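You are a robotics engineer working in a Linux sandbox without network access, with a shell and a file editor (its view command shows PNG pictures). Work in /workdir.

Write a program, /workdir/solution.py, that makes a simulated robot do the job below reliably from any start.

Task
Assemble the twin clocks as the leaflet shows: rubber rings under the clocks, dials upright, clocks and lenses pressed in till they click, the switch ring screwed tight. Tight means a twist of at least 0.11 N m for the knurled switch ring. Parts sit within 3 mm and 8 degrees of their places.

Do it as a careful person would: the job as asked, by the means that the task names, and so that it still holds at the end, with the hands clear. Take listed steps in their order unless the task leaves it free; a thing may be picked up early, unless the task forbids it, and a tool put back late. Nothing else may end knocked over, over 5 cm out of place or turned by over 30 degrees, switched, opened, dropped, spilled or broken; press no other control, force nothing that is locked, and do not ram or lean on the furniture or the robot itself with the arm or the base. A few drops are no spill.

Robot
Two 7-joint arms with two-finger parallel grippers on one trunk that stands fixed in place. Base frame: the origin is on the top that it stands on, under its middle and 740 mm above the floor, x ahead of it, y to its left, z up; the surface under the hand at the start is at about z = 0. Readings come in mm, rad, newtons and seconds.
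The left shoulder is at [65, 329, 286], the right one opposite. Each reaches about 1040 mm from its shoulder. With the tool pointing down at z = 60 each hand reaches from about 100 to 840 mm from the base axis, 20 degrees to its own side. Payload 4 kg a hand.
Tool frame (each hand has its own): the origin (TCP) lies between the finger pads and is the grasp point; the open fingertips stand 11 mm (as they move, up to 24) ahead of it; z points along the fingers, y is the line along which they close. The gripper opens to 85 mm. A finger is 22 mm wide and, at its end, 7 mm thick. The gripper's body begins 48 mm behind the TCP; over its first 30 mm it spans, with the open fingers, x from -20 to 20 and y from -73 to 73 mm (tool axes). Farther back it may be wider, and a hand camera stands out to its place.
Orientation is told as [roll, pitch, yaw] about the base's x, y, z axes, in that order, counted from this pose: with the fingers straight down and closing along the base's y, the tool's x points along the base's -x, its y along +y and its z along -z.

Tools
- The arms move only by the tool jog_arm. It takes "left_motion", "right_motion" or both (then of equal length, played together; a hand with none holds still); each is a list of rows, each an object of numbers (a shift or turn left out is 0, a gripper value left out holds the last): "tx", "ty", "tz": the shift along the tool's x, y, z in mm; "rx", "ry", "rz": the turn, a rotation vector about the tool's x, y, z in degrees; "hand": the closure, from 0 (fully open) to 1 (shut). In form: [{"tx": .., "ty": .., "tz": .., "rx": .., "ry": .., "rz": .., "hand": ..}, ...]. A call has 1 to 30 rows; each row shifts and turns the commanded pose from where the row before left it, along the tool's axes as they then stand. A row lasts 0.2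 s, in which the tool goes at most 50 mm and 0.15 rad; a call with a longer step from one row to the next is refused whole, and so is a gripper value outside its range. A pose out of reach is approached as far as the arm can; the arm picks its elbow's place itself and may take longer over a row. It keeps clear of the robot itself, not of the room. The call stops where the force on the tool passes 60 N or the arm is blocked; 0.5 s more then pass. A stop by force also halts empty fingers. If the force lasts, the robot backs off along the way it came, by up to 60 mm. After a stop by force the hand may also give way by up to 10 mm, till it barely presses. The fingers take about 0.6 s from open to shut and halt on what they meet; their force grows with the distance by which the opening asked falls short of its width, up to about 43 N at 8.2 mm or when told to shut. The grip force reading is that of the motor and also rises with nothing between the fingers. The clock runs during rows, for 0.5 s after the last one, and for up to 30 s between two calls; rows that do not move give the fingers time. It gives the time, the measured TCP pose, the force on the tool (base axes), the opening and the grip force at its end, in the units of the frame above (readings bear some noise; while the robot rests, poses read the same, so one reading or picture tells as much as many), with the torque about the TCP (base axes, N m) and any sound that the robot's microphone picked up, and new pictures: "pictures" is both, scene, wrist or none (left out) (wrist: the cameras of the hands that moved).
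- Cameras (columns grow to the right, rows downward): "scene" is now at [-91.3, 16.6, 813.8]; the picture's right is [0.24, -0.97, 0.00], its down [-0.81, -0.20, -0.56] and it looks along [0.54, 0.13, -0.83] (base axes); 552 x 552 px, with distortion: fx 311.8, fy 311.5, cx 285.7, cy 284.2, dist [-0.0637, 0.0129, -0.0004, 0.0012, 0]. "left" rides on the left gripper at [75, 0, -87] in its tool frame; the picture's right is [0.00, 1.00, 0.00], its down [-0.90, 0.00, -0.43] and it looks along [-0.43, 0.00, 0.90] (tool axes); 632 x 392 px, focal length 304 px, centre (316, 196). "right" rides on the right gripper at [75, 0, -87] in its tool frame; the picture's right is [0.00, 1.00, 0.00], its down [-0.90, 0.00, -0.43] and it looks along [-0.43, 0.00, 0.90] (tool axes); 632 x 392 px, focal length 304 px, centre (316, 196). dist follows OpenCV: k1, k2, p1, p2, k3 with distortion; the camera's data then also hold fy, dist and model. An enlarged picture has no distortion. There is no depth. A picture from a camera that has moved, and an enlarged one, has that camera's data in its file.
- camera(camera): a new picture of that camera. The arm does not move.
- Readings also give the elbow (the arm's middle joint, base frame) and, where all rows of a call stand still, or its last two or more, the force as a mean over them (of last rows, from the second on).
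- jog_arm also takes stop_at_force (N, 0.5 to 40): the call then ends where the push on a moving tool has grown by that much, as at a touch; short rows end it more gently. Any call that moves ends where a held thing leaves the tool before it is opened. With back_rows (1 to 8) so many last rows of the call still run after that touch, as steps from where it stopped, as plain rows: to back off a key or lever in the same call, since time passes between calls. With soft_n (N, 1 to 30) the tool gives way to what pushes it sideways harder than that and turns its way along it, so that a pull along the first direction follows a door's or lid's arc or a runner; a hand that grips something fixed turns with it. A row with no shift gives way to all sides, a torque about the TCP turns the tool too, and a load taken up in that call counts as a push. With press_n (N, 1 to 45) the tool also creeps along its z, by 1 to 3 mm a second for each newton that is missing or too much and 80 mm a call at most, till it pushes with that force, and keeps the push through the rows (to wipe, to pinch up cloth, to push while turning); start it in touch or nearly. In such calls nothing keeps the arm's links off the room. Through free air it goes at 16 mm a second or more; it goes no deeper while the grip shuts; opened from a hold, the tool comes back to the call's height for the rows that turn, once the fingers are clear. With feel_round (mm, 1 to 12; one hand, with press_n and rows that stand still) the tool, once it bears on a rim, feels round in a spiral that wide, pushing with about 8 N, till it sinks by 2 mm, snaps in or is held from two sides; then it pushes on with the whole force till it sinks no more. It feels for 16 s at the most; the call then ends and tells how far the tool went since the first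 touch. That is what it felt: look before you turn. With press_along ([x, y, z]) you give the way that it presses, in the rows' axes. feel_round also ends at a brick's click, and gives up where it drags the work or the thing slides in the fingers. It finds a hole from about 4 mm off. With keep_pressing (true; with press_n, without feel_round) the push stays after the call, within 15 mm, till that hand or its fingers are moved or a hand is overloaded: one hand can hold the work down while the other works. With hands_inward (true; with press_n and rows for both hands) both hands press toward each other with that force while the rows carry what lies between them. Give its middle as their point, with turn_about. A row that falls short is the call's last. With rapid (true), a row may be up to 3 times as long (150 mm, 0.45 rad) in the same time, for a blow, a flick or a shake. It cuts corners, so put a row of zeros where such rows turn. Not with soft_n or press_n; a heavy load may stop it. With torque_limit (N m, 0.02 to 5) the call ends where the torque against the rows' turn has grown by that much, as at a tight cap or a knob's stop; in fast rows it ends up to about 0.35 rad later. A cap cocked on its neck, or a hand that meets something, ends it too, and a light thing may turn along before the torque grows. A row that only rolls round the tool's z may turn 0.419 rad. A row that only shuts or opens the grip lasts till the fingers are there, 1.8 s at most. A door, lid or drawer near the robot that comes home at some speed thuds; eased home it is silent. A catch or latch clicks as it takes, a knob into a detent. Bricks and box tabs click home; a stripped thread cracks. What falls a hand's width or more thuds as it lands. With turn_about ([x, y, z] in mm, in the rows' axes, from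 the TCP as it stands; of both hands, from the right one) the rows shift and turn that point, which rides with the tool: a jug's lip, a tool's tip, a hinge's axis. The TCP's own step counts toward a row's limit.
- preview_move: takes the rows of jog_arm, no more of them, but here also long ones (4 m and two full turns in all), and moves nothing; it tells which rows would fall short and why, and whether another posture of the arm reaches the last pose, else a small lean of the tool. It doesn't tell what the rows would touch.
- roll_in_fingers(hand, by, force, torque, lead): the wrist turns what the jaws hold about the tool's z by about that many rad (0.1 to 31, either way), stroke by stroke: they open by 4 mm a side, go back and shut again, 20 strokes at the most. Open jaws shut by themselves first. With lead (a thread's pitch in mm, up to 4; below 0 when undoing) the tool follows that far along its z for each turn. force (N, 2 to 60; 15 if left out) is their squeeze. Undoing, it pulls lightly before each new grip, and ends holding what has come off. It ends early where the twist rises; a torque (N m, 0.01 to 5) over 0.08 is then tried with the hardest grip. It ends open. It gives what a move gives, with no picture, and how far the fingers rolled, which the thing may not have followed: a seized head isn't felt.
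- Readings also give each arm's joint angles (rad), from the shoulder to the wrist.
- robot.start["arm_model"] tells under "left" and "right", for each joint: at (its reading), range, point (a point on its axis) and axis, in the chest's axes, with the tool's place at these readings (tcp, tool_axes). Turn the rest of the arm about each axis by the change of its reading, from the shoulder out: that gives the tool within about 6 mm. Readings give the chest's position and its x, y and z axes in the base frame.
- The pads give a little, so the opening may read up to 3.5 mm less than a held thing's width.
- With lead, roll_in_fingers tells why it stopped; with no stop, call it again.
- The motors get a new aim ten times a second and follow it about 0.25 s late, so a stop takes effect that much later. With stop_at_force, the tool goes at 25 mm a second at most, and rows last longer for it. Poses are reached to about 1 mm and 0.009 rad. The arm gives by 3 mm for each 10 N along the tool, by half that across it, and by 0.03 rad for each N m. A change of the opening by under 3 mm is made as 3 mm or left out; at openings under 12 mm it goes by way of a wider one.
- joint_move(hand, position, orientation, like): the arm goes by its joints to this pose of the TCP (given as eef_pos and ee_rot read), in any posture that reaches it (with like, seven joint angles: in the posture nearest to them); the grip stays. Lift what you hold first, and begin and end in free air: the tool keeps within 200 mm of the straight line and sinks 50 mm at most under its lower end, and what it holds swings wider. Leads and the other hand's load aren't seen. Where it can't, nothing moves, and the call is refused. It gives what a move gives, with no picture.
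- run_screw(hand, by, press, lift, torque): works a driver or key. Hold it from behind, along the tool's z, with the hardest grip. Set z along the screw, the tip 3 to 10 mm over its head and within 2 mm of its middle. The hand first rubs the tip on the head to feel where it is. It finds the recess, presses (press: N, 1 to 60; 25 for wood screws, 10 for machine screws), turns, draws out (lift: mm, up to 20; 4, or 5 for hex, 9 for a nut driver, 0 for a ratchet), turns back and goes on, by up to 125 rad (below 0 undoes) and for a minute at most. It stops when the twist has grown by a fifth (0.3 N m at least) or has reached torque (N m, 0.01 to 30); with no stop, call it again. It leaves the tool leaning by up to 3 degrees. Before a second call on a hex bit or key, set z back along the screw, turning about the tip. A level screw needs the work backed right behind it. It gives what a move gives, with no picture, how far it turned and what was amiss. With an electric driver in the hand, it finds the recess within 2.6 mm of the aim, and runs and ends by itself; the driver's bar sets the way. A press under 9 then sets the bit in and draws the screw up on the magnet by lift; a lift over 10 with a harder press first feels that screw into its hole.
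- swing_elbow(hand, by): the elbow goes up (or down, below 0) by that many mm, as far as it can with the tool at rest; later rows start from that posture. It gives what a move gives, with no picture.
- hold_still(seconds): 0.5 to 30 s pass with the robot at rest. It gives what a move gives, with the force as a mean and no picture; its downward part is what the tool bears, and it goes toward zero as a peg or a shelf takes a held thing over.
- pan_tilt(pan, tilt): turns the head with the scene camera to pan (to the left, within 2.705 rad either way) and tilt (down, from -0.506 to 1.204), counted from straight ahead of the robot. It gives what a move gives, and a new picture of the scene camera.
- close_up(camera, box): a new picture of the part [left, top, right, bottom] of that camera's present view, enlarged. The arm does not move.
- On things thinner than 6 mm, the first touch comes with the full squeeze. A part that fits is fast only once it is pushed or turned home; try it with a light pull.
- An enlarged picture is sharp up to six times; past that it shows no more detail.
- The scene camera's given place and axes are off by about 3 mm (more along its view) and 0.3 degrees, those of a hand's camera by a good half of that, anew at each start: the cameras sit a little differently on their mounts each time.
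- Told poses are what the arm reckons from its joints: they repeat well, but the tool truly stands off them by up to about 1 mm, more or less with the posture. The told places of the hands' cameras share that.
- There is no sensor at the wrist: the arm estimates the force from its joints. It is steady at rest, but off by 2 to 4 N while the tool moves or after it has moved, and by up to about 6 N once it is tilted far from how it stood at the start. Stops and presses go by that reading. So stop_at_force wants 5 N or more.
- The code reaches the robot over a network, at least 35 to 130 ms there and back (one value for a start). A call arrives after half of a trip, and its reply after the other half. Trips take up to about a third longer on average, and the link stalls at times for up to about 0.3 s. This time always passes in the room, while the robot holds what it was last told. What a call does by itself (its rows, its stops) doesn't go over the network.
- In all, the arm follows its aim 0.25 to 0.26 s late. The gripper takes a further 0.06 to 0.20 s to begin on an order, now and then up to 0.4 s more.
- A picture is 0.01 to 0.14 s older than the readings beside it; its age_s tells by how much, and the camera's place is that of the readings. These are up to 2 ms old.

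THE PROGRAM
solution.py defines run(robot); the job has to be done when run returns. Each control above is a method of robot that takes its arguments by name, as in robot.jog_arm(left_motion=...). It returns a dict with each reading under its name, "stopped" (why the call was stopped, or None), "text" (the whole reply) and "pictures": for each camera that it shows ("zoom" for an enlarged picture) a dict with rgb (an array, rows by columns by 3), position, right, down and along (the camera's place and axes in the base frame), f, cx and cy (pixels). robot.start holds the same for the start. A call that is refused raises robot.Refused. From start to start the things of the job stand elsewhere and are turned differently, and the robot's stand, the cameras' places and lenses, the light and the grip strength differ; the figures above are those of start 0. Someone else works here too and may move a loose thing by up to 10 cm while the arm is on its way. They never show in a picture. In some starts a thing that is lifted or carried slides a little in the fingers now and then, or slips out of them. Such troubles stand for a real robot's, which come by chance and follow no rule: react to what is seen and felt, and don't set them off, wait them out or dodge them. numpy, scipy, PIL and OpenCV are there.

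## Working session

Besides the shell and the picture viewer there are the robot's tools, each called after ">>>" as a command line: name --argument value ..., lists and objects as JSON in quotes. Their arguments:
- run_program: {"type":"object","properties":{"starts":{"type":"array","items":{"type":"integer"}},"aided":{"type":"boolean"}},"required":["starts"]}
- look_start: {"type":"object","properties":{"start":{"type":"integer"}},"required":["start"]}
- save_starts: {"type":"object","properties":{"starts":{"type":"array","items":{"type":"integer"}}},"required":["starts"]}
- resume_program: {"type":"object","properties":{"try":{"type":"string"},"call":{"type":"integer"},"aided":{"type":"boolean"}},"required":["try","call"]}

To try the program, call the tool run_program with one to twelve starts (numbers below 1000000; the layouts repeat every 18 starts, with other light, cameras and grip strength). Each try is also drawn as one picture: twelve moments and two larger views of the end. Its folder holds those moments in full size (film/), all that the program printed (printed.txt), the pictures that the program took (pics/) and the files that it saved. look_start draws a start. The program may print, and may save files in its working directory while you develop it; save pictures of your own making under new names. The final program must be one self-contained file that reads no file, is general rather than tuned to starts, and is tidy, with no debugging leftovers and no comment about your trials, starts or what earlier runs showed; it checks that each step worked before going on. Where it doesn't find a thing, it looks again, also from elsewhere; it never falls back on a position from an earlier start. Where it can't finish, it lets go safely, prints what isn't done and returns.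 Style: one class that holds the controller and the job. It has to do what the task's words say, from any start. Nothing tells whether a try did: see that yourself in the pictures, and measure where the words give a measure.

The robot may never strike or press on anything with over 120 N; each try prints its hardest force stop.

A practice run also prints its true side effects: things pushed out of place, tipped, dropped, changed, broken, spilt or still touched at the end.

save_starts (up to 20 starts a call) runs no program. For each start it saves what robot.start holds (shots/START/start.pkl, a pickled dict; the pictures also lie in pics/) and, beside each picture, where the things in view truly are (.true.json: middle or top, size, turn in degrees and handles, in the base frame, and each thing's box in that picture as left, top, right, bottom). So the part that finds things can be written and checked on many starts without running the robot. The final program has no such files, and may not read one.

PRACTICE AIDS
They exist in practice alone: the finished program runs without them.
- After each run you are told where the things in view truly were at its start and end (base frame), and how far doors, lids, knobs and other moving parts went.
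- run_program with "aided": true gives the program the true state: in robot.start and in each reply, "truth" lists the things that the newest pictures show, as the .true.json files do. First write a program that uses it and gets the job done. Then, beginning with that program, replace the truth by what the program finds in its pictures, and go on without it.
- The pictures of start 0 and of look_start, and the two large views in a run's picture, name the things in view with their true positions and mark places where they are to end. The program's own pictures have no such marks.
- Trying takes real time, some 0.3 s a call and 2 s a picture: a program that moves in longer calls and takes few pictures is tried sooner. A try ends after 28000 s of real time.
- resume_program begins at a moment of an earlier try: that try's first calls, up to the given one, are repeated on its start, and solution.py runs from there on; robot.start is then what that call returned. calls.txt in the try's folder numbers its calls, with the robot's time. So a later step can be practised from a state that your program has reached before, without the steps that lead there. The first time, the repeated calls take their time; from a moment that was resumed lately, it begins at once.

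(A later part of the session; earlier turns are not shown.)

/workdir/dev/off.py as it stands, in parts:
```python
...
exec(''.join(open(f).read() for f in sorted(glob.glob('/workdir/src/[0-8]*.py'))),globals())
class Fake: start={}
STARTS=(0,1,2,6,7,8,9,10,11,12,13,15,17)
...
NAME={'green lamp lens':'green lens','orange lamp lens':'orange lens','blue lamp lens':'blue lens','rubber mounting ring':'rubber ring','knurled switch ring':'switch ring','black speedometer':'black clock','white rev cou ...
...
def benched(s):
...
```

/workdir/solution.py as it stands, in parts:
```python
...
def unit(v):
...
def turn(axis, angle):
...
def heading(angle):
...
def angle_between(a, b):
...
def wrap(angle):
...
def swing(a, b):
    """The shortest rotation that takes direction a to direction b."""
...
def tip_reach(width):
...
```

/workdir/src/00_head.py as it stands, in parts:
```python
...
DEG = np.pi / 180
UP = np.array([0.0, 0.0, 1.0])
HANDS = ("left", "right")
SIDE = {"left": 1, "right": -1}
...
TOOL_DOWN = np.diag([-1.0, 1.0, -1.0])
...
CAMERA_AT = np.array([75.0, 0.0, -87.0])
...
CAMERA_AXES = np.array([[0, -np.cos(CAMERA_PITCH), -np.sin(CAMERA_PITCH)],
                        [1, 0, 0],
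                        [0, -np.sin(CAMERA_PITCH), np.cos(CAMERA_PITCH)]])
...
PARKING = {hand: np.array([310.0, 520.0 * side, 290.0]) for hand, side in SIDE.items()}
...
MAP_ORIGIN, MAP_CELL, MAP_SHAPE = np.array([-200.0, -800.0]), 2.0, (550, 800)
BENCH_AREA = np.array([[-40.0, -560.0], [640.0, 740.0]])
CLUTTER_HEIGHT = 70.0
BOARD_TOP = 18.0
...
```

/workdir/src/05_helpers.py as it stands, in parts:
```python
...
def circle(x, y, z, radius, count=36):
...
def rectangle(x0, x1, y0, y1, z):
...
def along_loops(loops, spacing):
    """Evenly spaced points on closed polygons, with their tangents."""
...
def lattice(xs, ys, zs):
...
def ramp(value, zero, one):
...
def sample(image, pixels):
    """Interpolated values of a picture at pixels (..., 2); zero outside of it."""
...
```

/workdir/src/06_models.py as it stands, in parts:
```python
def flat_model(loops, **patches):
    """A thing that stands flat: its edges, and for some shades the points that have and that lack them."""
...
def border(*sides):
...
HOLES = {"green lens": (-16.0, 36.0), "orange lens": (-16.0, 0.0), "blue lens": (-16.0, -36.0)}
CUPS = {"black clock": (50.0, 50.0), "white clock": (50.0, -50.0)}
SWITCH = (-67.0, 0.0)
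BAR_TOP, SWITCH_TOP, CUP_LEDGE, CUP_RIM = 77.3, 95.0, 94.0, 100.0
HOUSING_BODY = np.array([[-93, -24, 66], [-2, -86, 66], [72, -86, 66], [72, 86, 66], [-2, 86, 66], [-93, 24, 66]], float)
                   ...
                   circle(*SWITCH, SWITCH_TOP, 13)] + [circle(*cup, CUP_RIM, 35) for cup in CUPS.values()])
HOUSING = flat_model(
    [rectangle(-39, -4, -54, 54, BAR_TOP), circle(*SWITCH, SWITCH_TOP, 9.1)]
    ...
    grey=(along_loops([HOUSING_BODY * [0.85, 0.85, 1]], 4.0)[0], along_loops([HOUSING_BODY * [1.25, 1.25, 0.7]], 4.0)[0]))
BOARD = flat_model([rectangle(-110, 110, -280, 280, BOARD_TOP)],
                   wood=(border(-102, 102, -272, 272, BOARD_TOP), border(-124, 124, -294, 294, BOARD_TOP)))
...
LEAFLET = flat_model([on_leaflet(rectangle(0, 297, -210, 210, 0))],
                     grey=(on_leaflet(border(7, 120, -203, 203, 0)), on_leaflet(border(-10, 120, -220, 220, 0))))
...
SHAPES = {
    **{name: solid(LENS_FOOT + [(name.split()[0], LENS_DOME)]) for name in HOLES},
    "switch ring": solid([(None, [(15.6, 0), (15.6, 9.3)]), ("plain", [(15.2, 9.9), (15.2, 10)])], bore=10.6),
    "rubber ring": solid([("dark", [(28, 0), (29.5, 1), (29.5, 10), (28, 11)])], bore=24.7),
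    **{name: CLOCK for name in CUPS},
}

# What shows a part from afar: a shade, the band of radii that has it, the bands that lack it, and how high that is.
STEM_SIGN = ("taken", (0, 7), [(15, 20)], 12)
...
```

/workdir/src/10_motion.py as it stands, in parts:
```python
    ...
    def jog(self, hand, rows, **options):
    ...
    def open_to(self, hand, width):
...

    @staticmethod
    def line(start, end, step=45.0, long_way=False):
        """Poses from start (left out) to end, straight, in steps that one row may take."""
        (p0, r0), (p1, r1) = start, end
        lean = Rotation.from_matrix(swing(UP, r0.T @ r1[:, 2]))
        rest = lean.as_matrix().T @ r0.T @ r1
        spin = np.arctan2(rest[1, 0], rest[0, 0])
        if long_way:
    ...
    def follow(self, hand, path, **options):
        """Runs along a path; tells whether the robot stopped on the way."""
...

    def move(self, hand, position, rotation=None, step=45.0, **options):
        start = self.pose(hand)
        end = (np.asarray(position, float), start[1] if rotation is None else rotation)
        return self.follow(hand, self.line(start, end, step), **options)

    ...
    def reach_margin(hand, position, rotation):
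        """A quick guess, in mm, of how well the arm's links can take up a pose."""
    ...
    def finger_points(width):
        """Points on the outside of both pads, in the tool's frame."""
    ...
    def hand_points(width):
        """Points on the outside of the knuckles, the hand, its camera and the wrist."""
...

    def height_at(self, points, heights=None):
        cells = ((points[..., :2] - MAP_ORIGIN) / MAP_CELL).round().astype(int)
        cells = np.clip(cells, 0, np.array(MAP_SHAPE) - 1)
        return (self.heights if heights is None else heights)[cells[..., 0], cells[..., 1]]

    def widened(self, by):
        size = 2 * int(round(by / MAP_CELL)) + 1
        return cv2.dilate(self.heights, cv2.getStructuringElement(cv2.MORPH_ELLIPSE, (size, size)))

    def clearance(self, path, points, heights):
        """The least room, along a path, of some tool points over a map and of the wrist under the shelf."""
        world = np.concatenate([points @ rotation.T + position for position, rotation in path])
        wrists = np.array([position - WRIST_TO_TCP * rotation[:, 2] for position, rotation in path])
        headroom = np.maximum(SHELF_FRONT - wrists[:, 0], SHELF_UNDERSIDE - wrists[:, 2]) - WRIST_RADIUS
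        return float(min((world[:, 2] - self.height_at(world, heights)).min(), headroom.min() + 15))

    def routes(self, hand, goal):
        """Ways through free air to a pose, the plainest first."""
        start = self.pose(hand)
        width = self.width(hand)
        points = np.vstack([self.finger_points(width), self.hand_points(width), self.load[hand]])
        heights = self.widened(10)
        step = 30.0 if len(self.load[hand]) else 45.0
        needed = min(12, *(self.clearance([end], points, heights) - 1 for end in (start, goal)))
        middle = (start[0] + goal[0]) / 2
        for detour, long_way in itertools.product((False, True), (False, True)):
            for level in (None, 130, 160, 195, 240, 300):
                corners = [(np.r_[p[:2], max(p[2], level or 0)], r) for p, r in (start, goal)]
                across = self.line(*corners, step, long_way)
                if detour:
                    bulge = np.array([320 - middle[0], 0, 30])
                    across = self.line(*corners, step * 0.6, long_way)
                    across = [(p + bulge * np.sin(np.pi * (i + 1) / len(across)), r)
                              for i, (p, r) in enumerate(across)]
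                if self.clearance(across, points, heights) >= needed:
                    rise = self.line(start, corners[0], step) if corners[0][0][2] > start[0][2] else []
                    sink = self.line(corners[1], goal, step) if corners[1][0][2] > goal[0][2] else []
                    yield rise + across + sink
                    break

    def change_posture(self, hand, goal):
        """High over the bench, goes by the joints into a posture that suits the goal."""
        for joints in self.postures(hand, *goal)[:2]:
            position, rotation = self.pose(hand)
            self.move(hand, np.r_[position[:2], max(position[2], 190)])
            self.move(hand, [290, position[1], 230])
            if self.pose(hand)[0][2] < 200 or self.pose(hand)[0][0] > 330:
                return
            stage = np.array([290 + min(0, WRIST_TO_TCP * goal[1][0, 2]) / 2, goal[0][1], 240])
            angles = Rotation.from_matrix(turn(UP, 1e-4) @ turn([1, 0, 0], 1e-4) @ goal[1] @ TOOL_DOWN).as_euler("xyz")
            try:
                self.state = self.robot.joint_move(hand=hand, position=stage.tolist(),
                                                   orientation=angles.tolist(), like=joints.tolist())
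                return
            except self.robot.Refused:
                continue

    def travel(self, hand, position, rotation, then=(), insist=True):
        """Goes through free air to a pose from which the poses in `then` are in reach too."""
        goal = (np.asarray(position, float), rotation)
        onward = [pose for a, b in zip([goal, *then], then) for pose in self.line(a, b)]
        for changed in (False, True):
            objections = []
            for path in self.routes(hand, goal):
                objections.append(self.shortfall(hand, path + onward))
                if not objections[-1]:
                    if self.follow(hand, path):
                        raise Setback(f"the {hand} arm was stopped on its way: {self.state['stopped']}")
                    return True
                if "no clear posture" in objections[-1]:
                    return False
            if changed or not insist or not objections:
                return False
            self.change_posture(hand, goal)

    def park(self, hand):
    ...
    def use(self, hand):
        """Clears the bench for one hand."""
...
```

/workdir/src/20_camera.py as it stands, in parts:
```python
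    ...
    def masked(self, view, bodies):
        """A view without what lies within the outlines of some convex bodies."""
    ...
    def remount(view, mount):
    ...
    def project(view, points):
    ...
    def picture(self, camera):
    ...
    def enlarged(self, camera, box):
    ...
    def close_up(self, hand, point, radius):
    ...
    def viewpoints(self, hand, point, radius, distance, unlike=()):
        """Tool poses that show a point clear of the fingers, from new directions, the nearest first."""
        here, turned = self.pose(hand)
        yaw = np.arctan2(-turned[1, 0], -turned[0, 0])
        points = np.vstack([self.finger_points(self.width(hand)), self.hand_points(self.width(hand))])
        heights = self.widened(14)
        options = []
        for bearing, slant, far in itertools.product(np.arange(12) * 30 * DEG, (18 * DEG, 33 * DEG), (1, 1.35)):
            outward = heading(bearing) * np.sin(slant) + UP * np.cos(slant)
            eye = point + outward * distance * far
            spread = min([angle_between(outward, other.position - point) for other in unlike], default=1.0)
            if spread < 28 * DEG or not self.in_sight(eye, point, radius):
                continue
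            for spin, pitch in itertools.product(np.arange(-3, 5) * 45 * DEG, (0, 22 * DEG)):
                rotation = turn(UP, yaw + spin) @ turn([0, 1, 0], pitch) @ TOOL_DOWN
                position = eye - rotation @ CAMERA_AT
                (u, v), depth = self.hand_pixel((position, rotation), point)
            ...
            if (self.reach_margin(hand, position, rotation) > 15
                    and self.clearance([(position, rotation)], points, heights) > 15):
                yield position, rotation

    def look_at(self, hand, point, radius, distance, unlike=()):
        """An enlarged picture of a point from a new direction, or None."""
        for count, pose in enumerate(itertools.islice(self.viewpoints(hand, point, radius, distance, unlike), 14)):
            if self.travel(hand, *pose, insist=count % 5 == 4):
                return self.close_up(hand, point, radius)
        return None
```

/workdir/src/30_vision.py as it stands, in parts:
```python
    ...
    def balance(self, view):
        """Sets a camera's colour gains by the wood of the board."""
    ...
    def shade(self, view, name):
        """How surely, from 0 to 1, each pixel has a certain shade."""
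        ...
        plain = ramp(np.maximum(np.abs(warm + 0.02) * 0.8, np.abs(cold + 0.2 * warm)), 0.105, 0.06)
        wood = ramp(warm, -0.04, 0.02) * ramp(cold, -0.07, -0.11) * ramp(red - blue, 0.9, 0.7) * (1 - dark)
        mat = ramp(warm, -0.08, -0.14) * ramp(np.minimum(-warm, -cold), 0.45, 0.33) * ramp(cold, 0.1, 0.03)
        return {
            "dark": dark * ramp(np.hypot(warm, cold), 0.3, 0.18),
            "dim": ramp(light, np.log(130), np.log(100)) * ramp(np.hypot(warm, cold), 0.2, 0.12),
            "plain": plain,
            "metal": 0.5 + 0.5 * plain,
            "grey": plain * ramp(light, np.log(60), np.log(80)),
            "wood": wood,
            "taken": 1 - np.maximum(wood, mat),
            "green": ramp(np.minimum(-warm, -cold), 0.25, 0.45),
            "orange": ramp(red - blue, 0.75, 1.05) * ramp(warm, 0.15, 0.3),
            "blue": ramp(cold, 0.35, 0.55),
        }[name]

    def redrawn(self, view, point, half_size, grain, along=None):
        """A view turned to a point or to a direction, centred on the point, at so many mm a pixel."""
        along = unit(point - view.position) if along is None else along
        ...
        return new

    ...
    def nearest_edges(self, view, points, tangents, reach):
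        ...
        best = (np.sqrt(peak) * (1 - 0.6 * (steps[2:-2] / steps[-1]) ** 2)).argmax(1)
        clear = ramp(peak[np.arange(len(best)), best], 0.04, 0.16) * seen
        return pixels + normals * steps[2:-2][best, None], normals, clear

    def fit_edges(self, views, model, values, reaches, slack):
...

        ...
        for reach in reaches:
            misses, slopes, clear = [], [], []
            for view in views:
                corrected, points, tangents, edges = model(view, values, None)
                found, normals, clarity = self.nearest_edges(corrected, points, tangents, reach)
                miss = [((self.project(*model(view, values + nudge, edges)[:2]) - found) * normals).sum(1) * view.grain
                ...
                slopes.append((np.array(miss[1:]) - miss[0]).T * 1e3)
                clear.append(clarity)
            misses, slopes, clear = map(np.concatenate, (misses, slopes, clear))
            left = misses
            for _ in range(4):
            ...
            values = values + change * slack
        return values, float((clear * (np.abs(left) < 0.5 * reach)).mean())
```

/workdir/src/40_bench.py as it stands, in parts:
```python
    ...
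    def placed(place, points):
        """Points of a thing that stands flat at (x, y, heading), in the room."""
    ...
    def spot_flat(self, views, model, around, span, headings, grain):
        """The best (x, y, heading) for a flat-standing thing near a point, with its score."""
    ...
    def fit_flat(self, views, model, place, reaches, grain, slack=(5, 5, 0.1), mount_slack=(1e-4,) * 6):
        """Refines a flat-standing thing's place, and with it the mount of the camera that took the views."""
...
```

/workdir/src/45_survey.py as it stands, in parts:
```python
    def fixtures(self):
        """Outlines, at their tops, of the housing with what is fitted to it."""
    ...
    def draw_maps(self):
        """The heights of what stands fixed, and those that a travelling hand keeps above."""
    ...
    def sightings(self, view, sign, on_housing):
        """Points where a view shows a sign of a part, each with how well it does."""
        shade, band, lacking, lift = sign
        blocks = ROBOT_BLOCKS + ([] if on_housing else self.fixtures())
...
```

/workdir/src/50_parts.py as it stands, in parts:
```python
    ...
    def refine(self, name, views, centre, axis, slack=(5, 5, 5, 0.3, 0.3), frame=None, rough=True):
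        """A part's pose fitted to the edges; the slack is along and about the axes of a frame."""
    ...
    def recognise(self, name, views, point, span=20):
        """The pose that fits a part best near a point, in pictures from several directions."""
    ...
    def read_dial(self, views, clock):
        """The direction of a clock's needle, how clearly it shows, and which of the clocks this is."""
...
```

```bash
cd /workdir && python - <<'EOF'
p='/workdir/src/06_models.py'; s=open(p).read()
i=s.index("# What shows a part from afar")
s=s[:i]+'''KIND = {name: name.split()[1] if name in HOLES or name in CUPS else name for name in SHAPES}

# What shows a part from afar: a shade, the band of radii that has it, the bands that are bare,
# how high that is, and the score that is worth a closer look.
STEM_SIGN = ("colourless", (0, 7), [(15, 20)], 12, 0.8)
SIGNS = {
    **{name: [(name.split()[0], (0, 6), [(16, 22)], 15, 0.15), STEM_SIGN] for name in HOLES},
    "switch ring": [("taken", (11, 15), [(0, 6), (20, 25)], 8, 0.4)],
    "rubber ring": [("dark", (23, 30), [(0, 12), (37, 42)], 6, 0.5), ("dark", (0, 26), [(36, 42)], 16, 0.4)],
    **{name: [("taken", (0, 22), [(38, 46)], 36, 0.7)] for name in CUPS},
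}

# How a part is held for fitting: the width between the pads, their offset from its axis, the height of the grip
# over its foot, how far the fingertips reach beyond that, and the force that sets it in.
HOLDS = {
    "lens": Record(width=17.6, offset=0, height=16, depth=5, force=25),
    "switch ring": Record(width=31, offset=0, height=5, depth=3, force=8),
    "rubber ring": Record(width=6.7, offset=27, height=8.5, depth=2.5, force=8),
    "clock": Record(width=56, offset=0, height=41, depth=5, force=28),
}
NEEDLE_AT_REST = 135 * DEG
TIGHTENING_TORQUE, THREAD_PITCH = 0.2, 1.0

# The leaflet's steps: where each part goes, the height at which its foot enters, and that at which it rests.
SEATS = (
    [Record(label=name, part=name, at=at, mouth=BAR_TOP, foot=67.0) for name, at in HOLES.items()]
    + [Record(label="switch ring", part="switch ring", at=SWITCH, mouth=SWITCH_TOP, foot=86.0)]
    + [Record(label="rubber ring under the " + name, part="rubber ring", at=at, mouth=CUP_RIM, foot=CUP_LEDGE + 0.5)
       for name, at in CUPS.items()]
    + [Record(label=name, part=name, at=at, mouth=CUP_LEDGE + 11.5, foot=71.0) for name, at in CUPS.items()])
'''
old=s[s.index("HOUSING = flat_model("):s.index("BOARD = flat_model(")]
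s=s.replace(old,"")
s+='''

def housing_model(fitted=()):
    """The housing as it looks from above with some of its seats filled."""
    filled = {seat.at: KIND[seat.part] for seat in fitted}
    rims = {hole: [(BAR_TOP, 6.0)] for hole in HOLES.values()}
    rims.update({cup: [(CUP_RIM, 33.8), (CUP_RIM - 1.4, 30.4), (CUP_LEDGE, 24.7)] for cup in CUPS.values()})
    rims[SWITCH] = [(SWITCH_TOP, 9.1)]
    tops = {"lens": [], "switch ring": [(96, 15.3)], "rubber ring": [(CUP_RIM, 33.8), (105.5, 24.7)],
            "clock": [(118, 27.4), (119, 24.9)]}
    rims.update({at: tops[kind] for at, kind in filled.items()})
    loops = [circle(*at, z, radius) for at in rims for z, radius in rims[at]]
    return flat_model(
        [rectangle(-39, -4, -54, 54, BAR_TOP)] + loops,
        dim=(lattice(np.arange(-32, -6, 4), np.arange(-50, 51, 4), [BAR_TOP]), border(-53, 8, -66, 66, 66)),
        grey=tuple(along_loops([HOUSING_BODY * scale], 4.0)[0] for scale in ([0.85, 0.85, 1], [1.25, 1.25, 0.7])))
'''
open(p,'w').write(s)

p='/workdir/src/30_vision.py'; s=open(p).read()
a=s.index("        wood = ramp(warm, -0.04"); b=s.index("    def redrawn")
s=s[:a]+'''        wood = ramp(warm, -0.04, 0.02) * ramp(cold, -0.07, -0.11) * ramp(red - blue, 0.9, 0.7) * (1 - dark)
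        mat = ramp(warm, -0.08, -0.14) * ramp(np.minimum(-warm, -cold), 0.45, 0.33) * ramp(cold, 0.1, 0.03)
        colours = {"green": ramp(np.minimum(-warm, -cold), 0.25, 0.45), "blue": ramp(cold, 0.35, 0.55),
                   "orange": ramp(red - blue, 0.75, 1.05) * ramp(warm, 0.15, 0.3)}
        return {
            "dark": dark * ramp(np.hypot(warm, cold), 0.3, 0.18),
            "dim": ramp(light, np.log(130), np.log(100)) * ramp(np.hypot(warm, cold), 0.2, 0.12),
            "plain": plain,
            "metal": 0.5 + 0.5 * plain,
            "grey": plain * ramp(light, np.log(60), np.log(80)),
            "wood": wood,
            "taken": 1 - np.maximum(wood, mat),
            "colourless": 1 - np.maximum.reduce([wood, mat, *colours.values()]),
            **colours,
        }[name]

'''+s[b:]
s=s.replace("""        clear = ramp(peak[np.arange(len(best)), best], 0.04, 0.16) * seen
        return pixels + normals * steps[2:-2][best, None], normals, clear
""","""        clear = ramp(peak[np.arange(len(best)), best], 0.04, 0.16) * seen
        return pixels + normals * steps[2:-2][best, None], normals, clear, seen
""")
s=s.replace("""            misses, slopes, clear = [], [], []
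            for view in views:""","""            misses, slopes, clear, in_view = [], [], [], 0
            for view in views:""")
s=s.replace("found, normals, clarity = self.nearest_edges","found, normals, clarity, seen = self.nearest_edges")
s=s.replace("                clear.append(clarity)\n","                clear.append(clarity)\n                in_view += seen.sum()\n")
s=s.replace("float((clear * (np.abs(left) < 0.5 * reach)).mean())","float(clear @ (np.abs(left) < 0.5 * reach) / max(in_view, len(clear) / 8))")
open(p,'w').write(s)

p='/workdir/src/45_survey.py'; s=open(p).read()
s=s.replace("shade, band, lacking, lift = sign","shade, band, lacking, lift, _ = sign")
open(p,'w').write(s)

p='/workdir/src/10_motion.py'; s=open(p).read()
a=s.index("    def widened"); b=s.index("    def clearance")
s=s[:a]+s[b:]
s=s.replace("""        width = self.width(hand)
        points = np.vstack([self.finger_points(width), self.hand_points(width), self.load[hand]])
        heights = self.widened(10)
        step = 30.0 if len(self.load[hand]) else 45.0
        needed = min(12, *(self.clearance([end], points, heights) - 1 for end in (start, goal)))
""","""        points = self.tool_points(self.width(hand), self.holding(hand))
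        step = 30.0 if self.holding(hand) else 45.0
""")
s=s.replace("if self.clearance(across, points, heights) >= needed:","if self.clearance([corners[0]] + across, points, self.airspace) >= HEADWAY:")
s=s.replace("for level in (None, 130, 160, 195, 240, 300):","for level in (0, 130, 160, 195, 240, 300):").replace("level or 0","level")
s=s.replace("""    def height_at(self""","""    def tool_points(self, width, grip=None):
        load = [SHAPES[grip.name].corners[::3] @ swing(UP, grip.axis).T + grip.centre] if grip else []
        return np.vstack([self.finger_points(width), self.hand_points(width)] + load)

    def holding(self, hand):
        return self.grip if self.grip and self.grip.hand == hand else None

    def height_at(self""")
s=s.replace("""        position, rotation = self.pose(hand)
        if np.linalg.norm(position - PARKING[hand]) > 30:
            if not self.travel(hand, PARKING[hand], turn(UP, SIDE[hand] * 70 * DEG) @ TOOL_DOWN):
                self.move(hand, np.r_[position[:2], max(position[2], 260)])
""","""        position, place = self.pose(hand)[0], PARKING[hand] - UP * (140 if self.holding(hand) else 0)
        if np.linalg.norm(position - place) > 30:
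            if not self.travel(hand, place, turn(UP, SIDE[hand] * 70 * DEG) @ TOOL_DOWN):
                self.move(hand, np.r_[position[:2], max(position[2], 260)])
""")
s=s.replace("""                    if self.follow(hand, path):
                        raise Setback(f"the {hand} arm was stopped on its way: {self.state['stopped']}")
                    return True""","""                    self.glide(hand, path)
                    return True""")
s=s.replace("""    def move(self, hand, position""","""    def glide(self, hand, path):
        \"\"\"Runs along a path on which nothing should be met.\"\"\"
        if self.follow(hand, path):
            raise Setback(f"the {hand} arm was stopped on its way: {self.state['stopped']}")

    def move(self, hand, position""")
open(p,'w').write(s)

p='/workdir/src/20_camera.py'; s=open(p).read()
s=s.replace("""        points = np.vstack([self.finger_points(self.width(hand)), self.hand_points(self.width(hand))])
        heights = self.widened(14)
""","""        points = self.tool_points(self.width(hand))
""").replace("points, heights) > 15):","points, self.airspace) > HEADWAY):")
s=s.replace("""    def look_at(self, hand, point, radius, distance, unlike=()):
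        \"\"\"An enlarged picture of a point from a new direction, or None.\"\"\"
        for count, pose in enumerate(itertools.islice(self.viewpoints(hand, point, radius, distance, unlike), 14)):
            if self.travel(hand, *pose, insist=count % 5 == 4):
                return self.close_up(hand, point, radius)
        return None
""","""    def look_at(self, hand, point, radius, unlike=()):
        \"\"\"An enlarged picture of a point from a new direction, in a list that is empty if there is none.\"\"\"
        for count, pose in enumerate(itertools.islice(self.viewpoints(hand, point, radius, 200, unlike), 14)):
            if self.travel(hand, *pose, insist=count % 5 == 4):
                return [self.close_up(hand, point, radius)]
        return []
""")
open(p,'w').write(s)

p='/workdir/src/00_head.py'; s=open(p).read()
s=s.replace("CLUTTER_HEIGHT = 70.0","CLUTTER_HEIGHT, HEADWAY = 70.0, 10.0")
open(p,'w').write(s)
p='/workdir/dev/off.py'; s=open(p).read()
s=s.replace("class Fake","HOUSING=housing_model()\nclass Fake")
open(p,'w').write(s)
EOF
cat > src/08_class.py <<'EOF'


class Setback(Exception):
    """A step did not work out; the job looks again and tries anew."""


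class ClockAssembler:
    def __init__(self, robot):
        self.robot = robot
        self.state = robot.start
        self.mount = {camera: np.zeros(6) for camera in HANDS + ("scene",)}
        self.gain = {camera: np.array([0.96, 1.0, 1.08], np.float32) for camera in self.mount}
        self.heights = self.airspace = np.full(MAP_SHAPE, 130, np.float32)
        self.board = self.leaflet = self.housing = self.head_view = None
        self.overview = []
        self.grip = None
        self.failed_grasps = []
        self.fitted = []
        self.fastened = set()

EOF
cat > src/42_setup.py <<'EOF'
    def head_zoom(self, x, y):
        """The head camera's enlarged picture round a point, given in the board's frame."""
        size = self.head_view.image.shape[0]
        half = 0.31 * self.head_view.focal
        pixel = np.clip(self.project(self.head_view, self.placed(self.board, [x, y, 0])), half, size - half)
        return self.enlarged("scene", np.r_[pixel - half, pixel + half])

    def take_overview(self):
        for hand in HANDS:
            self.park(hand)
        self.overview = [self.head_zoom(-30, y) for y in (200, -150)]

    def spot_housing(self):
        place, score = self.spot_flat(self.overview, housing_model(self.fitted), self.board, 170,
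                                      np.arange(0, 360, 6) * DEG, 2.5)
        log("spot housing", place, score)
        if score < 1.2:
            raise Setback("the housing is not in sight")
        return place

    def calibrate(self, hand):
        """Finds the true mount of a hand's camera, and the housing's place, in pictures from several sides."""
        self.use(hand)
        views, model, middle = [], housing_model(self.fitted), np.r_[self.housing[:2], 85]
        for yaw in (0, 90, 180, 45, 135):
            rotation = turn(UP, SIDE[hand] * yaw * DEG) @ TOOL_DOWN
            eye = middle - rotation @ CAMERA_AXES @ [0, -44, 220]
            if len(views) < 3 and self.travel(hand, eye - rotation @ CAMERA_AT, rotation):
                views.append(self.close_up(hand, middle, 99))
        if views:
            self.balance(views[0])
            place, _ = self.spot_flat(views, model, self.housing, 20, self.housing[2] + np.arange(-6, 7, 2) * DEG, 1.2)
            place, quality = self.fit_flat(views, model, place, (4, 3, 2, 1.5, 1, 1), 0.4,
                                           mount_slack=(2, 2, 2, 0.003, 0.003, 0.003))
            log("calibrate", hand, len(views), place, quality, self.mount[hand] * [1, 1, 1, 1e3, 1e3, 1e3])
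            if quality < 0.6:
                self.mount[hand] = np.zeros(6)
                raise Setback(f"the {hand} camera's pictures of the housing do not agree")
            self.housing = place

    def calibrate_head(self):
        """Corrects the head camera by the housing, whose place the hands know better."""
        model = housing_model(self.fitted)
        self.take_overview()
        place, _ = self.spot_flat(self.overview, model, self.housing, 30, self.housing[2:], 1.5)
        self.mount["scene"][:3] += np.r_[self.housing[:2] - place[:2], 0] @ self.head_view.told[1]
        views = [self.remount(view, self.mount["scene"]) for view in self.overview]
        _, quality = self.fit_flat(views, model, self.housing, (7, 6, 4, 3, 2, 1.5), 0.8,
                                   slack=(1e-3, 1e-3, 1e-5), mount_slack=(3, 3, 4, 0.005, 0.005, 0.005))
        log("head", quality)
        if quality < 0.55:
            self.mount["scene"] = np.zeros(6)
            raise Setback("the head camera and the hands' cameras do not agree")
        self.remount(self.head_view, self.mount["scene"])
        self.board, _ = self.fit_flat(views, BOARD, self.board, (10, 7, 5, 3, 2), 1.0)
        self.leaflet, _ = self.fit_flat(views + [self.head_view], LEAFLET, self.leaflet, (10, 7, 5, 3), 1.5)

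    def learn_bench(self, pan):
        """Finds the board, the leaflet and the housing, and calibrates all cameras."""
        for hand in HANDS:
            self.park(hand)
        self.state = self.robot.pan_tilt(pan=pan, tilt=1.1)
        self.head_view = self.view("scene", self.state["pictures"]["scene"])
        self.board, score = self.spot_flat([self.head_view], BOARD, (300, 60), 200, np.arange(-30, 31, 3) * DEG, 4)
        if score < 0.8:
            raise Setback("the board is not in sight")
        self.take_overview()
        self.balance(self.overview[0])
        self.leaflet, _ = self.spot_flat([self.head_view], LEAFLET, self.placed(self.board, [190, 0, 0]), 200,
                                         self.board[2] + np.arange(-24, 25, 3) * DEG, 4)
        self.housing = self.spot_housing()
        self.draw_maps()
        for hand in HANDS:
            self.calibrate(hand)
        self.calibrate_head()
        self.draw_maps()

    def survey(self):
        """A fresh look over the bench, which also notices a housing that has been moved."""
        self.take_overview()
        model, reaches = housing_model(self.fitted), (5, 4, 3, 2, 1.5)
        place, quality = self.fit_flat(self.overview, model, self.housing, reaches, 0.8)
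        log("survey", place - self.housing, quality)
        if quality < 0.55:
            place, _ = self.fit_flat(self.overview, model, self.spot_housing(), (9, 7) + reaches, 0.8)
        if np.abs((place - self.housing) * [1, 1, 80]).max() > 2.5:
            self.housing = place
        self.draw_maps()

EOF
cat > src/55_search.py <<'EOF'
    def ease(self, hand, position, rotation=TOOL_DOWN):
        """How easily, up to 1, a hand reaches a pose; below 0 if it does not."""
        return min(self.reach_margin(hand, position, rotation) / 100, 1)

    def hands_for(self, point):
        return sorted(HANDS, key=lambda hand: -self.ease(hand, point + 60 * UP) - 1e-4 * SIDE[hand] * (point[1] - 200))

    def two_views(self, point, radius, hands):
        for hand in hands:
            self.use(hand)
            views = self.look_at(hand, point, radius)
            views += self.look_at(hand, point, radius, views) if views else []
            if len(views) == 2:
                return views
        return []

    @staticmethod
    def upright(part):
        return angle_between(part.axis, UP) < 7 * DEG

    def plausible(self, part):
        edges, shades = part.scores.mean(0)
        if KIND[part.name] == "lens" and part.axis[2] > -0.5 and shades < 0.15:
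            return False
        return edges > 0.36 and part.score > 0.6

    def examine(self, name, point):
        """The pose of a part near a point, from close by; None if it is not there."""
        radius = SHAPES[name].size + 14
        views = self.two_views(point, radius, self.hands_for(point))
        if not views:
            return None
        part = self.recognise(name, views, point)
        if part.score > 0.45 and not (self.upright(part) and self.plausible(part)):
            views += self.look_at(views[0].camera, part.centre, radius, views)
            part = self.recognise(name, views, part.centre, 12)
        log("examine", name, point, "->", part.centre, part.axis, part.scores.ravel())
        if not self.plausible(part):
            return None
        part.views, part.needle = views, None
        if KIND[name] == "clock" and self.upright(part):
            part.needle, clarity, identity = self.read_dial(views, part)
            log("dial", np.arctan2(*part.needle[1::-1]) / DEG, clarity, identity)
            if clarity < 0.12 or identity != name:
                return None
        return part

    def wide_views(self, hand):
        """Pictures of one half of the bench from a raised hand."""
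        self.use(hand)
        views, side = [], SIDE[hand]
        for x, y, z, yaw in ((200, 130, 420, 0), (270, 100, 400, 90)):
            rotation = turn(UP, side * yaw * DEG) @ TOOL_DOWN
            if self.travel(hand, [x, self.board[1] + side * y, z] - rotation @ CAMERA_AT, rotation):
                views.append(self.picture(hand))
        return views

    def candidates(self, name, views, on_housing=False, strictness=1.0):
        """Points worth a closer look for a part, the likeliest first."""
        points = []
        for sign in SIGNS[name]:
            found = [spot for view in views for spot in self.sightings(view, sign, on_housing)
                     if spot.score > sign[-1] * strictness]
            dial = {"black clock": 0.3, "white clock": -0.1}.get(name, 0)
            points += [spot.point for spot in sorted(found, key=lambda spot: -spot.score - dial * spot.darkness)]
        return points

    def leads(self, seat):
        """Ever less likely places to look for a part."""
        name, views = seat.part, list(self.overview)
        yield from self.hints
        yield from self.candidates(name, views)[:3]
        self.survey()
        yield from self.candidates(name, self.overview)[:4]
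        for hand in HANDS:
            views += self.wide_views(hand)
            yield from self.candidates(name, views[-2:])[:4]
        yield from self.candidates(name, views, on_housing=True)[:4]
        yield self.seat_centre(seat)
        self.survey()
        views += [self.head_zoom(x, y) for x in (-150, 130) for y in (-400, 0, 400)]
        yield from self.candidates(name, views, strictness=0.5)[:8]

    def find(self, seat):
        tried = [self.seat_centre(other) for other in self.fitted if KIND[other.part] == KIND[seat.part]]
        for point in self.leads(seat):
            if all(np.linalg.norm(point - other) > 16 for other in tried):
                tried.append(point)
                part = self.examine(seat.part, point)
                if part and all(np.linalg.norm(part.centre - self.seat_centre(other)) > 8
                                for other in self.fitted if other.part == seat.part):
                    return part
        raise Setback(f"no {seat.part} is to be seen")

EOF
cat > src/60_grasp.py <<'EOF'
    # -------------------------------------------------------------- grasping

    @staticmethod
    def grips(name, for_fitting):
        """Ways to hold a part, each with its centre and its axis in the tool's frame."""
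        hold, shape = HOLDS[KIND[name]], SHAPES[name]
        if for_fitting:
            choices = [(0, 0, hold.depth)]
        else:
            choices = list(itertools.product(np.arange(-165, 181, 15) * DEG, (0, -5, 5), (3, 6, 10)))
        for (tilt, aside, depth), offset in itertools.product(choices, {hold.offset, -hold.offset}):
            axis = turn([0, 1, 0], tilt) @ -UP
            centre = [aside, offset, tip_reach(hold.width) - depth] - axis * (hold.height - shape.height / 2)
            yield Record(name=name, centre=centre, axis=axis, width=hold.width, for_fitting=for_fitting,
                         cost=abs(aside) / 25 + (10 - depth) / 14)
        if KIND[name] == "lens" and not for_fitting:
            for end, aside, depth in itertools.product((1, -1), (0, -5, 5), (3, 6)):
                yield Record(name=name, centre=np.array([aside, 0, tip_reach(shape.height) - depth]),
                             axis=np.array([0.0, end, 0.0]), width=shape.height, for_fitting=False, cost=1.5 - depth / 14)

    @staticmethod
    def tool_poses(grip, centre, axis):
        """The downward tool poses, all round a part's axis, that put it at a pose."""
        across = np.array([1.0, 0, 0]) if abs(grip.axis[1]) > 0.7 else np.array([0, 1.0, 0])
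        across = unit(across - grip.axis * (across @ grip.axis))
        in_tool = np.column_stack([np.cross(across, grip.axis), across, grip.axis])
        spins = np.arctan2(axis[1], axis[0]) + np.arange(24)[:, None] * 15 * DEG
        rotations = swing(UP, axis) @ Rotation.from_rotvec(spins * UP).as_matrix() @ in_tool.T
        return [(centre - rotation @ grip.centre, rotation) for rotation in rotations
                if rotation[2, 2] < -np.cos(62 * DEG)]

    @staticmethod
    def rest_poses(name, top_towards):
        """A part's axis with the height of its centre: as it stands, and as it lies on its side."""
        shape = SHAPES[name]
        sideways = [(direction, shape.radius) for direction in top_towards if not shape.bore]
        return [(UP, shape.height / 2)] + sideways

    def ways_to_rest(self, grip, top_towards):
        """Tool poses over level ground at the origin that set a held part down, the uprighting ones if any."""
        points = np.vstack([self.tool_points(grip.width), self.tool_points(grip.width + 12)])
        ways = [Record(axis=axis, position=position, rotation=rotation)
                for axis, height in self.rest_poses(grip.name, top_towards)
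                for position, rotation in self.tool_poses(grip, UP * height, axis)
                if (points @ rotation[2]).min() + position[2] > 1.4]
        return [way for way in ways if way.axis[2] == 1] or ways

    @staticmethod
    def wrist_strain(hand, rotation):
        """How near, from 0 to 1, the wrist's last joint is to its ends."""
        yaw = np.arctan2(-rotation[1, 0], -rotation[0, 0])
        return float(ramp(abs(wrap(yaw - SIDE[hand] * 130 * DEG)), 110 * DEG, 170 * DEG))

    def crowding(self, views, points):
        """The share of some points that lie, for all that the views tell, in a loose thing."""
        taken = np.ones(len(points))
        for view in views:
            if not hasattr(view, "bare"):
                view.bare = (1 - self.shade(view, "taken")) * view.seen
            taken = np.minimum(taken, 1 - sample(view.bare, self.project(view, points)))
        return float((taken * (points[:, 2] < self.height_at(points) + 25)).mean())

    def grasps(self, part, seat, for_fitting):
        """Grasps of a part that keep clear of what is fixed, the best first."""
        found, views = [], part.views + self.overview
        for grip in self.grips(part.name, for_fitting):
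            poses = self.tool_poses(grip, part.centre, part.axis)
            ways = self.ways_to_rest(grip, [heading(0)]) if poses else []
            if not ways:
                continue
            cost = grip.cost + 4 * (ways[0].axis[2] < 1) + 1.5 * min(1 + way.rotation[2, 2] for way in ways)
            for spare in (17, 8):
                fingers = self.finger_points(grip.width + spare)
                points = np.vstack([self.finger_points(grip.width), self.tool_points(grip.width + spare)])
                points = np.vstack([points, points[-150:] * [1.1, 1.1, 1]])
                for position, rotation in poses:
                    approach = [(position - rotation[:, 2] * back, rotation) for back in (0, 12, 40)]
                    room = self.clearance(approach, points, self.heights)
                    if room < 1.2:
                        continue
                    total = (cost + 0.6 * (spare < 17) + 1.5 * (1 + rotation[2, 2]) + ramp(room, 4, 0)
                             + 12 * self.crowding(views, fingers @ rotation.T + position))
                    total += sum(1.5 for other, turned in self.failed_grasps
                                 if np.linalg.norm(other - position) < 12 and abs(turned[:, 1] @ rotation[:, 1]) > 0.9)
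                    for hand in HANDS:
                        ease = self.ease(hand, position, rotation)
                        effort = total + 1.5 * (1 - ease) + self.wrist_strain(hand, rotation)
                        effort += 0.3 * (hand != part.views[0].camera)
                        effort += 0.02 * (3 - np.trace(self.pose(hand)[1].T @ rotation))
                        if for_fitting:
                            effort += 4 * (self.ease(hand, self.seat_centre(seat)) < 0.05)
                            if part.needle is not None:
                                effort += 2 * self.wrist_strain(hand, swing(part.needle, self.needle_aim()) @ rotation)
                        if ease > 0:
                            found.append(Record(hand=hand, grip=grip, opening=grip.width + spare, cost=effort,
                                                position=position, rotation=rotation))
        return sorted(found, key=lambda grasp: grasp.cost)

    def hover(self, position, rotation, points, away):
        """The nearest place, some way off a pose, from which the tool can travel."""
        for distance in (60, 75, 95, 120, 150):
            if self.clearance([(position + away * distance, rotation)], points, self.airspace) >= HEADWAY:
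                break
        return position + away * distance

    @staticmethod
    def varied(options, count):
        """The first few of some options that differ clearly in the tool's orientation."""
        chosen = []
        for option in options:
            if all(np.trace(other.rotation.T @ option.rotation) < 2.95 or other.hand != option.hand for other in chosen):
                chosen.append(option)
                yield option
                if len(chosen) == count:
                    return

    def approach(self, part, seat):
        """Brings a hand over a part, ready for the best grasp that its arm can make."""
        for for_fitting in (True, False):
            grasps = list(self.varied(self.grasps(part, seat, for_fitting), 30))
            log("grasps", for_fitting, len(grasps), [(g.hand[0], round(g.cost, 1)) for g in grasps[:5]])
            for insist, batch in ((False, grasps[:8]), (True, grasps[:2]), (False, grasps[8:])):
                for grasp in sorted(batch, key=lambda grasp: grasp.hand != batch[0].hand):
                    hand, rotation = grasp.hand, grasp.rotation
                    start = self.hover(grasp.position - 10 * rotation[:, 2], rotation,
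                                       self.tool_points(grasp.opening), -rotation[:, 2])
                    self.use(hand)
                    if abs(self.width(hand) - grasp.opening) > 2:
                        self.open_to(hand, grasp.opening)
                    if self.travel(hand, start, rotation, [(grasp.position, rotation)], insist):
                        return grasp
        raise Setback(f"the {part.name} lies where no hand can grasp it")

    def confirm(self, part, hand):
        """The part's pose as the hand that is about to grasp it sees it."""
        view = self.close_up(hand, part.centre, SHAPES[part.name].size + 10)
        if np.array_equal(part.axis, UP) or part.axis[2] > 0.99999:
            again = self.refine(part.name, [view], part.centre, UP, (2, 2, 0.01, 1e-4, 1e-4))
        else:
            again = self.refine(part.name, part.views + [view], part.centre, part.axis, (2, 2, 2, 0.1, 0.1))
        log("confirm", again.centre - part.centre, again.scores.ravel())
        if again.scores[-1].sum() < 0.45 or np.linalg.norm(again.centre - part.centre) > 4:
            raise Setback(f"the {part.name} is no longer where it was")
        return again

    def pick(self, part, seat):
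        grasp = self.approach(part, seat)
        hand, grip, rotation = grasp.hand, grasp.grip, grasp.rotation
        log("grasp", hand, grip.centre, grip.axis, "tool z", rotation[:, 2], "x", rotation[:, 0], grasp.opening, grasp.cost)
        self.failed_grasps.append((grasp.position, rotation))
        seen = self.confirm(part, hand)
        position = seen.centre - rotation @ grip.centre
        start = position - rotation[:, 2] * ((position - self.pose(hand)[0]) @ rotation[:, 2])
        self.glide(hand, [(start, rotation)])
        self.move(hand, position, rotation, stop_at_force=9)
        log("down", self.pose(hand)[0] - position, self.state["stopped"], self.state[hand + "_contact_force"])
        if np.linalg.norm(self.pose(hand)[0] - position) > 2.5:
            self.move(hand, start)
            raise Setback(f"the fingers met something on their way to the {part.name}")
        self.jog(hand, [{"hand": 1.0}])
        log("closed", self.width(hand), self.state[hand + "_finger_force"], self.state[hand + "_contact_force"])
        if abs(self.width(hand) - grip.width) > 3.2:
            self.open_to(hand, grasp.opening)
            self.move(hand, start)
            raise Setback(f"the fingers did not close on the {part.name}")
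        here, turned = self.pose(hand)
        grip.hand, grip.centre, grip.axis = hand, (seen.centre - here) @ turned, seen.axis @ turned
        grip.centre[1] = grasp.offset
        grip.needle = None if part.needle is None else part.needle @ turned
        self.grip = grip
        self.glide(hand, self.line((here, turned), (here + 12 * UP, rotation), 6)
                   + self.line((here + 12 * UP, rotation), (start + 12 * UP, rotation), 20))
        self.check_grip()
        self.failed_grasps.pop()

    def check_grip(self):
        grip = self.grip
        if abs(self.width(grip.hand) - grip.width) > 3.2:
            raise Setback(f"the {grip.name} has left the fingers")

    def look_in_hand(self):
        """Corrects the held part's pose in the tool's frame by a picture; tells whether it is still held squarely."""
        grip, shape = self.grip, SHAPES[self.grip.name]
        self.check_grip()
        position, rotation = self.pose(grip.hand)
        centre, axis = position + rotation @ grip.centre, rotation @ grip.axis
        view = self.close_up(grip.hand, centre, shape.size + 10)
        frame = swing(UP, rotation.T @ -axis)
        fit = self.refine(grip.name, [view], centre, axis, (1.5, 0.5, 2, 0.01, 0.1), rotation @ frame)
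        log("in hand", (fit.centre - centre) @ rotation, (fit.axis - axis) @ rotation / DEG, fit.scores.ravel())
        save("inhand", view, self, fit)
        grip.centre, grip.axis = (fit.centre - position) @ rotation, fit.axis @ rotation
        if KIND[grip.name] == "clock" and grip.needle is not None:
            needle, clarity, _ = self.read_dial([view], fit)
            log("needle in hand", angle_between(needle @ rotation, grip.needle) / DEG, clarity)
        return True

    def let_go(self, spare):
        """Opens the fingers and draws them back along the tool."""
        hand, grip = self.grip.hand, self.grip
        self.open_to(hand, grip.width + spare)
        self.grip = None
        self.withdraw(hand)

    def withdraw(self, hand):
        position, rotation = self.pose(hand)
        points = self.tool_points(self.width(hand), self.holding(hand))
        if self.clearance([(position, rotation)], points, self.airspace) < HEADWAY:
            clear = self.hover(position, rotation, points, -rotation[:, 2])
            self.glide(hand, self.line((position, rotation), (clear, rotation), 20))

    def free_spots(self, name):
        """Bare, level places on the board where a hand can take a part up again, the roomiest first."""
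        spots = []
        for spot in self.placed(self.board, lattice(np.arange(-75, 76, 15), np.arange(-245, 246, 15), [BOARD_TOP])):
            room = 0
            for radius in np.arange(0, SHAPES[name].size + 46, 6):
                ring = spot + circle(0, 0, 0, radius, 24)
                off_level = self.height_at(ring) - BOARD_TOP
                if off_level.max() > 0 or self.crowding(self.overview, ring + 4 * UP) > 0.05:
                    break
                if off_level.min() < 0 and radius < SHAPES[name].size + 10:
                    break
                room = radius - SHAPES[name].size
            ease = max(min(self.ease(hand, spot + 20 * UP), self.ease(hand, np.r_[self.housing[:2], 90]))
                       for hand in HANDS)
            if room > 8 and ease > 0.3:
                spots.append((room / 20 + ease, spot))
        return sorted(spots, key=lambda entry: -entry[0])

    def set_down(self):
        """Stands the held part on a free spot, or else lays it there so that it can be stood up next."""
        grip, hand = self.grip, self.grip.hand
        points = self.tool_points(grip.width + 12)
        here, turned = self.pose(hand)
        options = []
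        ways = self.ways_to_rest(grip, [heading(angle * DEG) for angle in range(0, 360, 30)])
        for merit, spot in self.free_spots(grip.name)[:60]:
            for way in ways:
                position, ease = spot + way.position, self.ease(hand, spot + way.position, way.rotation)
                if way.axis[2] < 1:
                    onward = swing(UP, unit(UP + way.axis)) @ turn(UP, np.arctan2(-way.axis[1], -way.axis[0]))
                    onward = (spot + 20 * UP, onward @ TOOL_DOWN)
                    ease = min(ease, self.ease(hand, *onward), self.clearance([onward], points[80:], self.airspace - 45))
                if ease > 0 and self.clearance([(position, way.rotation)], points, self.heights) > 1.2:
                    hull = points[80:] @ way.rotation.T + position
                    cost = (np.linalg.norm(position - here) / 400 + 0.15 * (3 - np.trace(turned.T @ way.rotation))
                            + self.wrist_strain(hand, way.rotation) + 2 * (1 + way.rotation[2, 2]) - merit - 1.5 * ease
                            + 3 * (hull[:, 2] < self.height_at(hull, self.airspace)).mean())
                    options.append(Record(hand=hand, position=position, rotation=way.rotation, cost=cost, spot=spot))
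        options = list(self.varied(sorted(options, key=lambda option: option.cost), 24))
        for insist, batch in ((False, options), (True, options[:3])):
            for option in batch:
                position, rotation = option.position, option.rotation
                above = self.hover(position, rotation, self.tool_points(grip.width, grip), UP)
                if self.travel(hand, above, rotation, [(position, rotation), (position - 70 * rotation[:, 2], rotation)], insist):
                    log("set down at", option.spot, "tool z", rotation[:, 2], "axis", rotation @ grip.axis)
                    self.check_grip()
                    self.glide(hand, self.line((above, rotation), (position + 14 * UP, rotation), 20))
                    self.move(hand, position - 0.5 * UP, rotation, step=2.5, stop_at_force=6)
                    log("landed", self.pose(hand)[0] - position, self.state["stopped"], self.state[hand + "_contact_force"])
                    self.let_go(12)
                    return
        raise Setback(f"there is no place in reach to set the {grip.name} down")

EOF
sed -i 's/                                                position=position, rotation=rotation))/                                                position=position, rotation=rotation, offset=grip.centre[1]))/' src/60_grasp.py
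cat > src/70_job.py <<'EOF'
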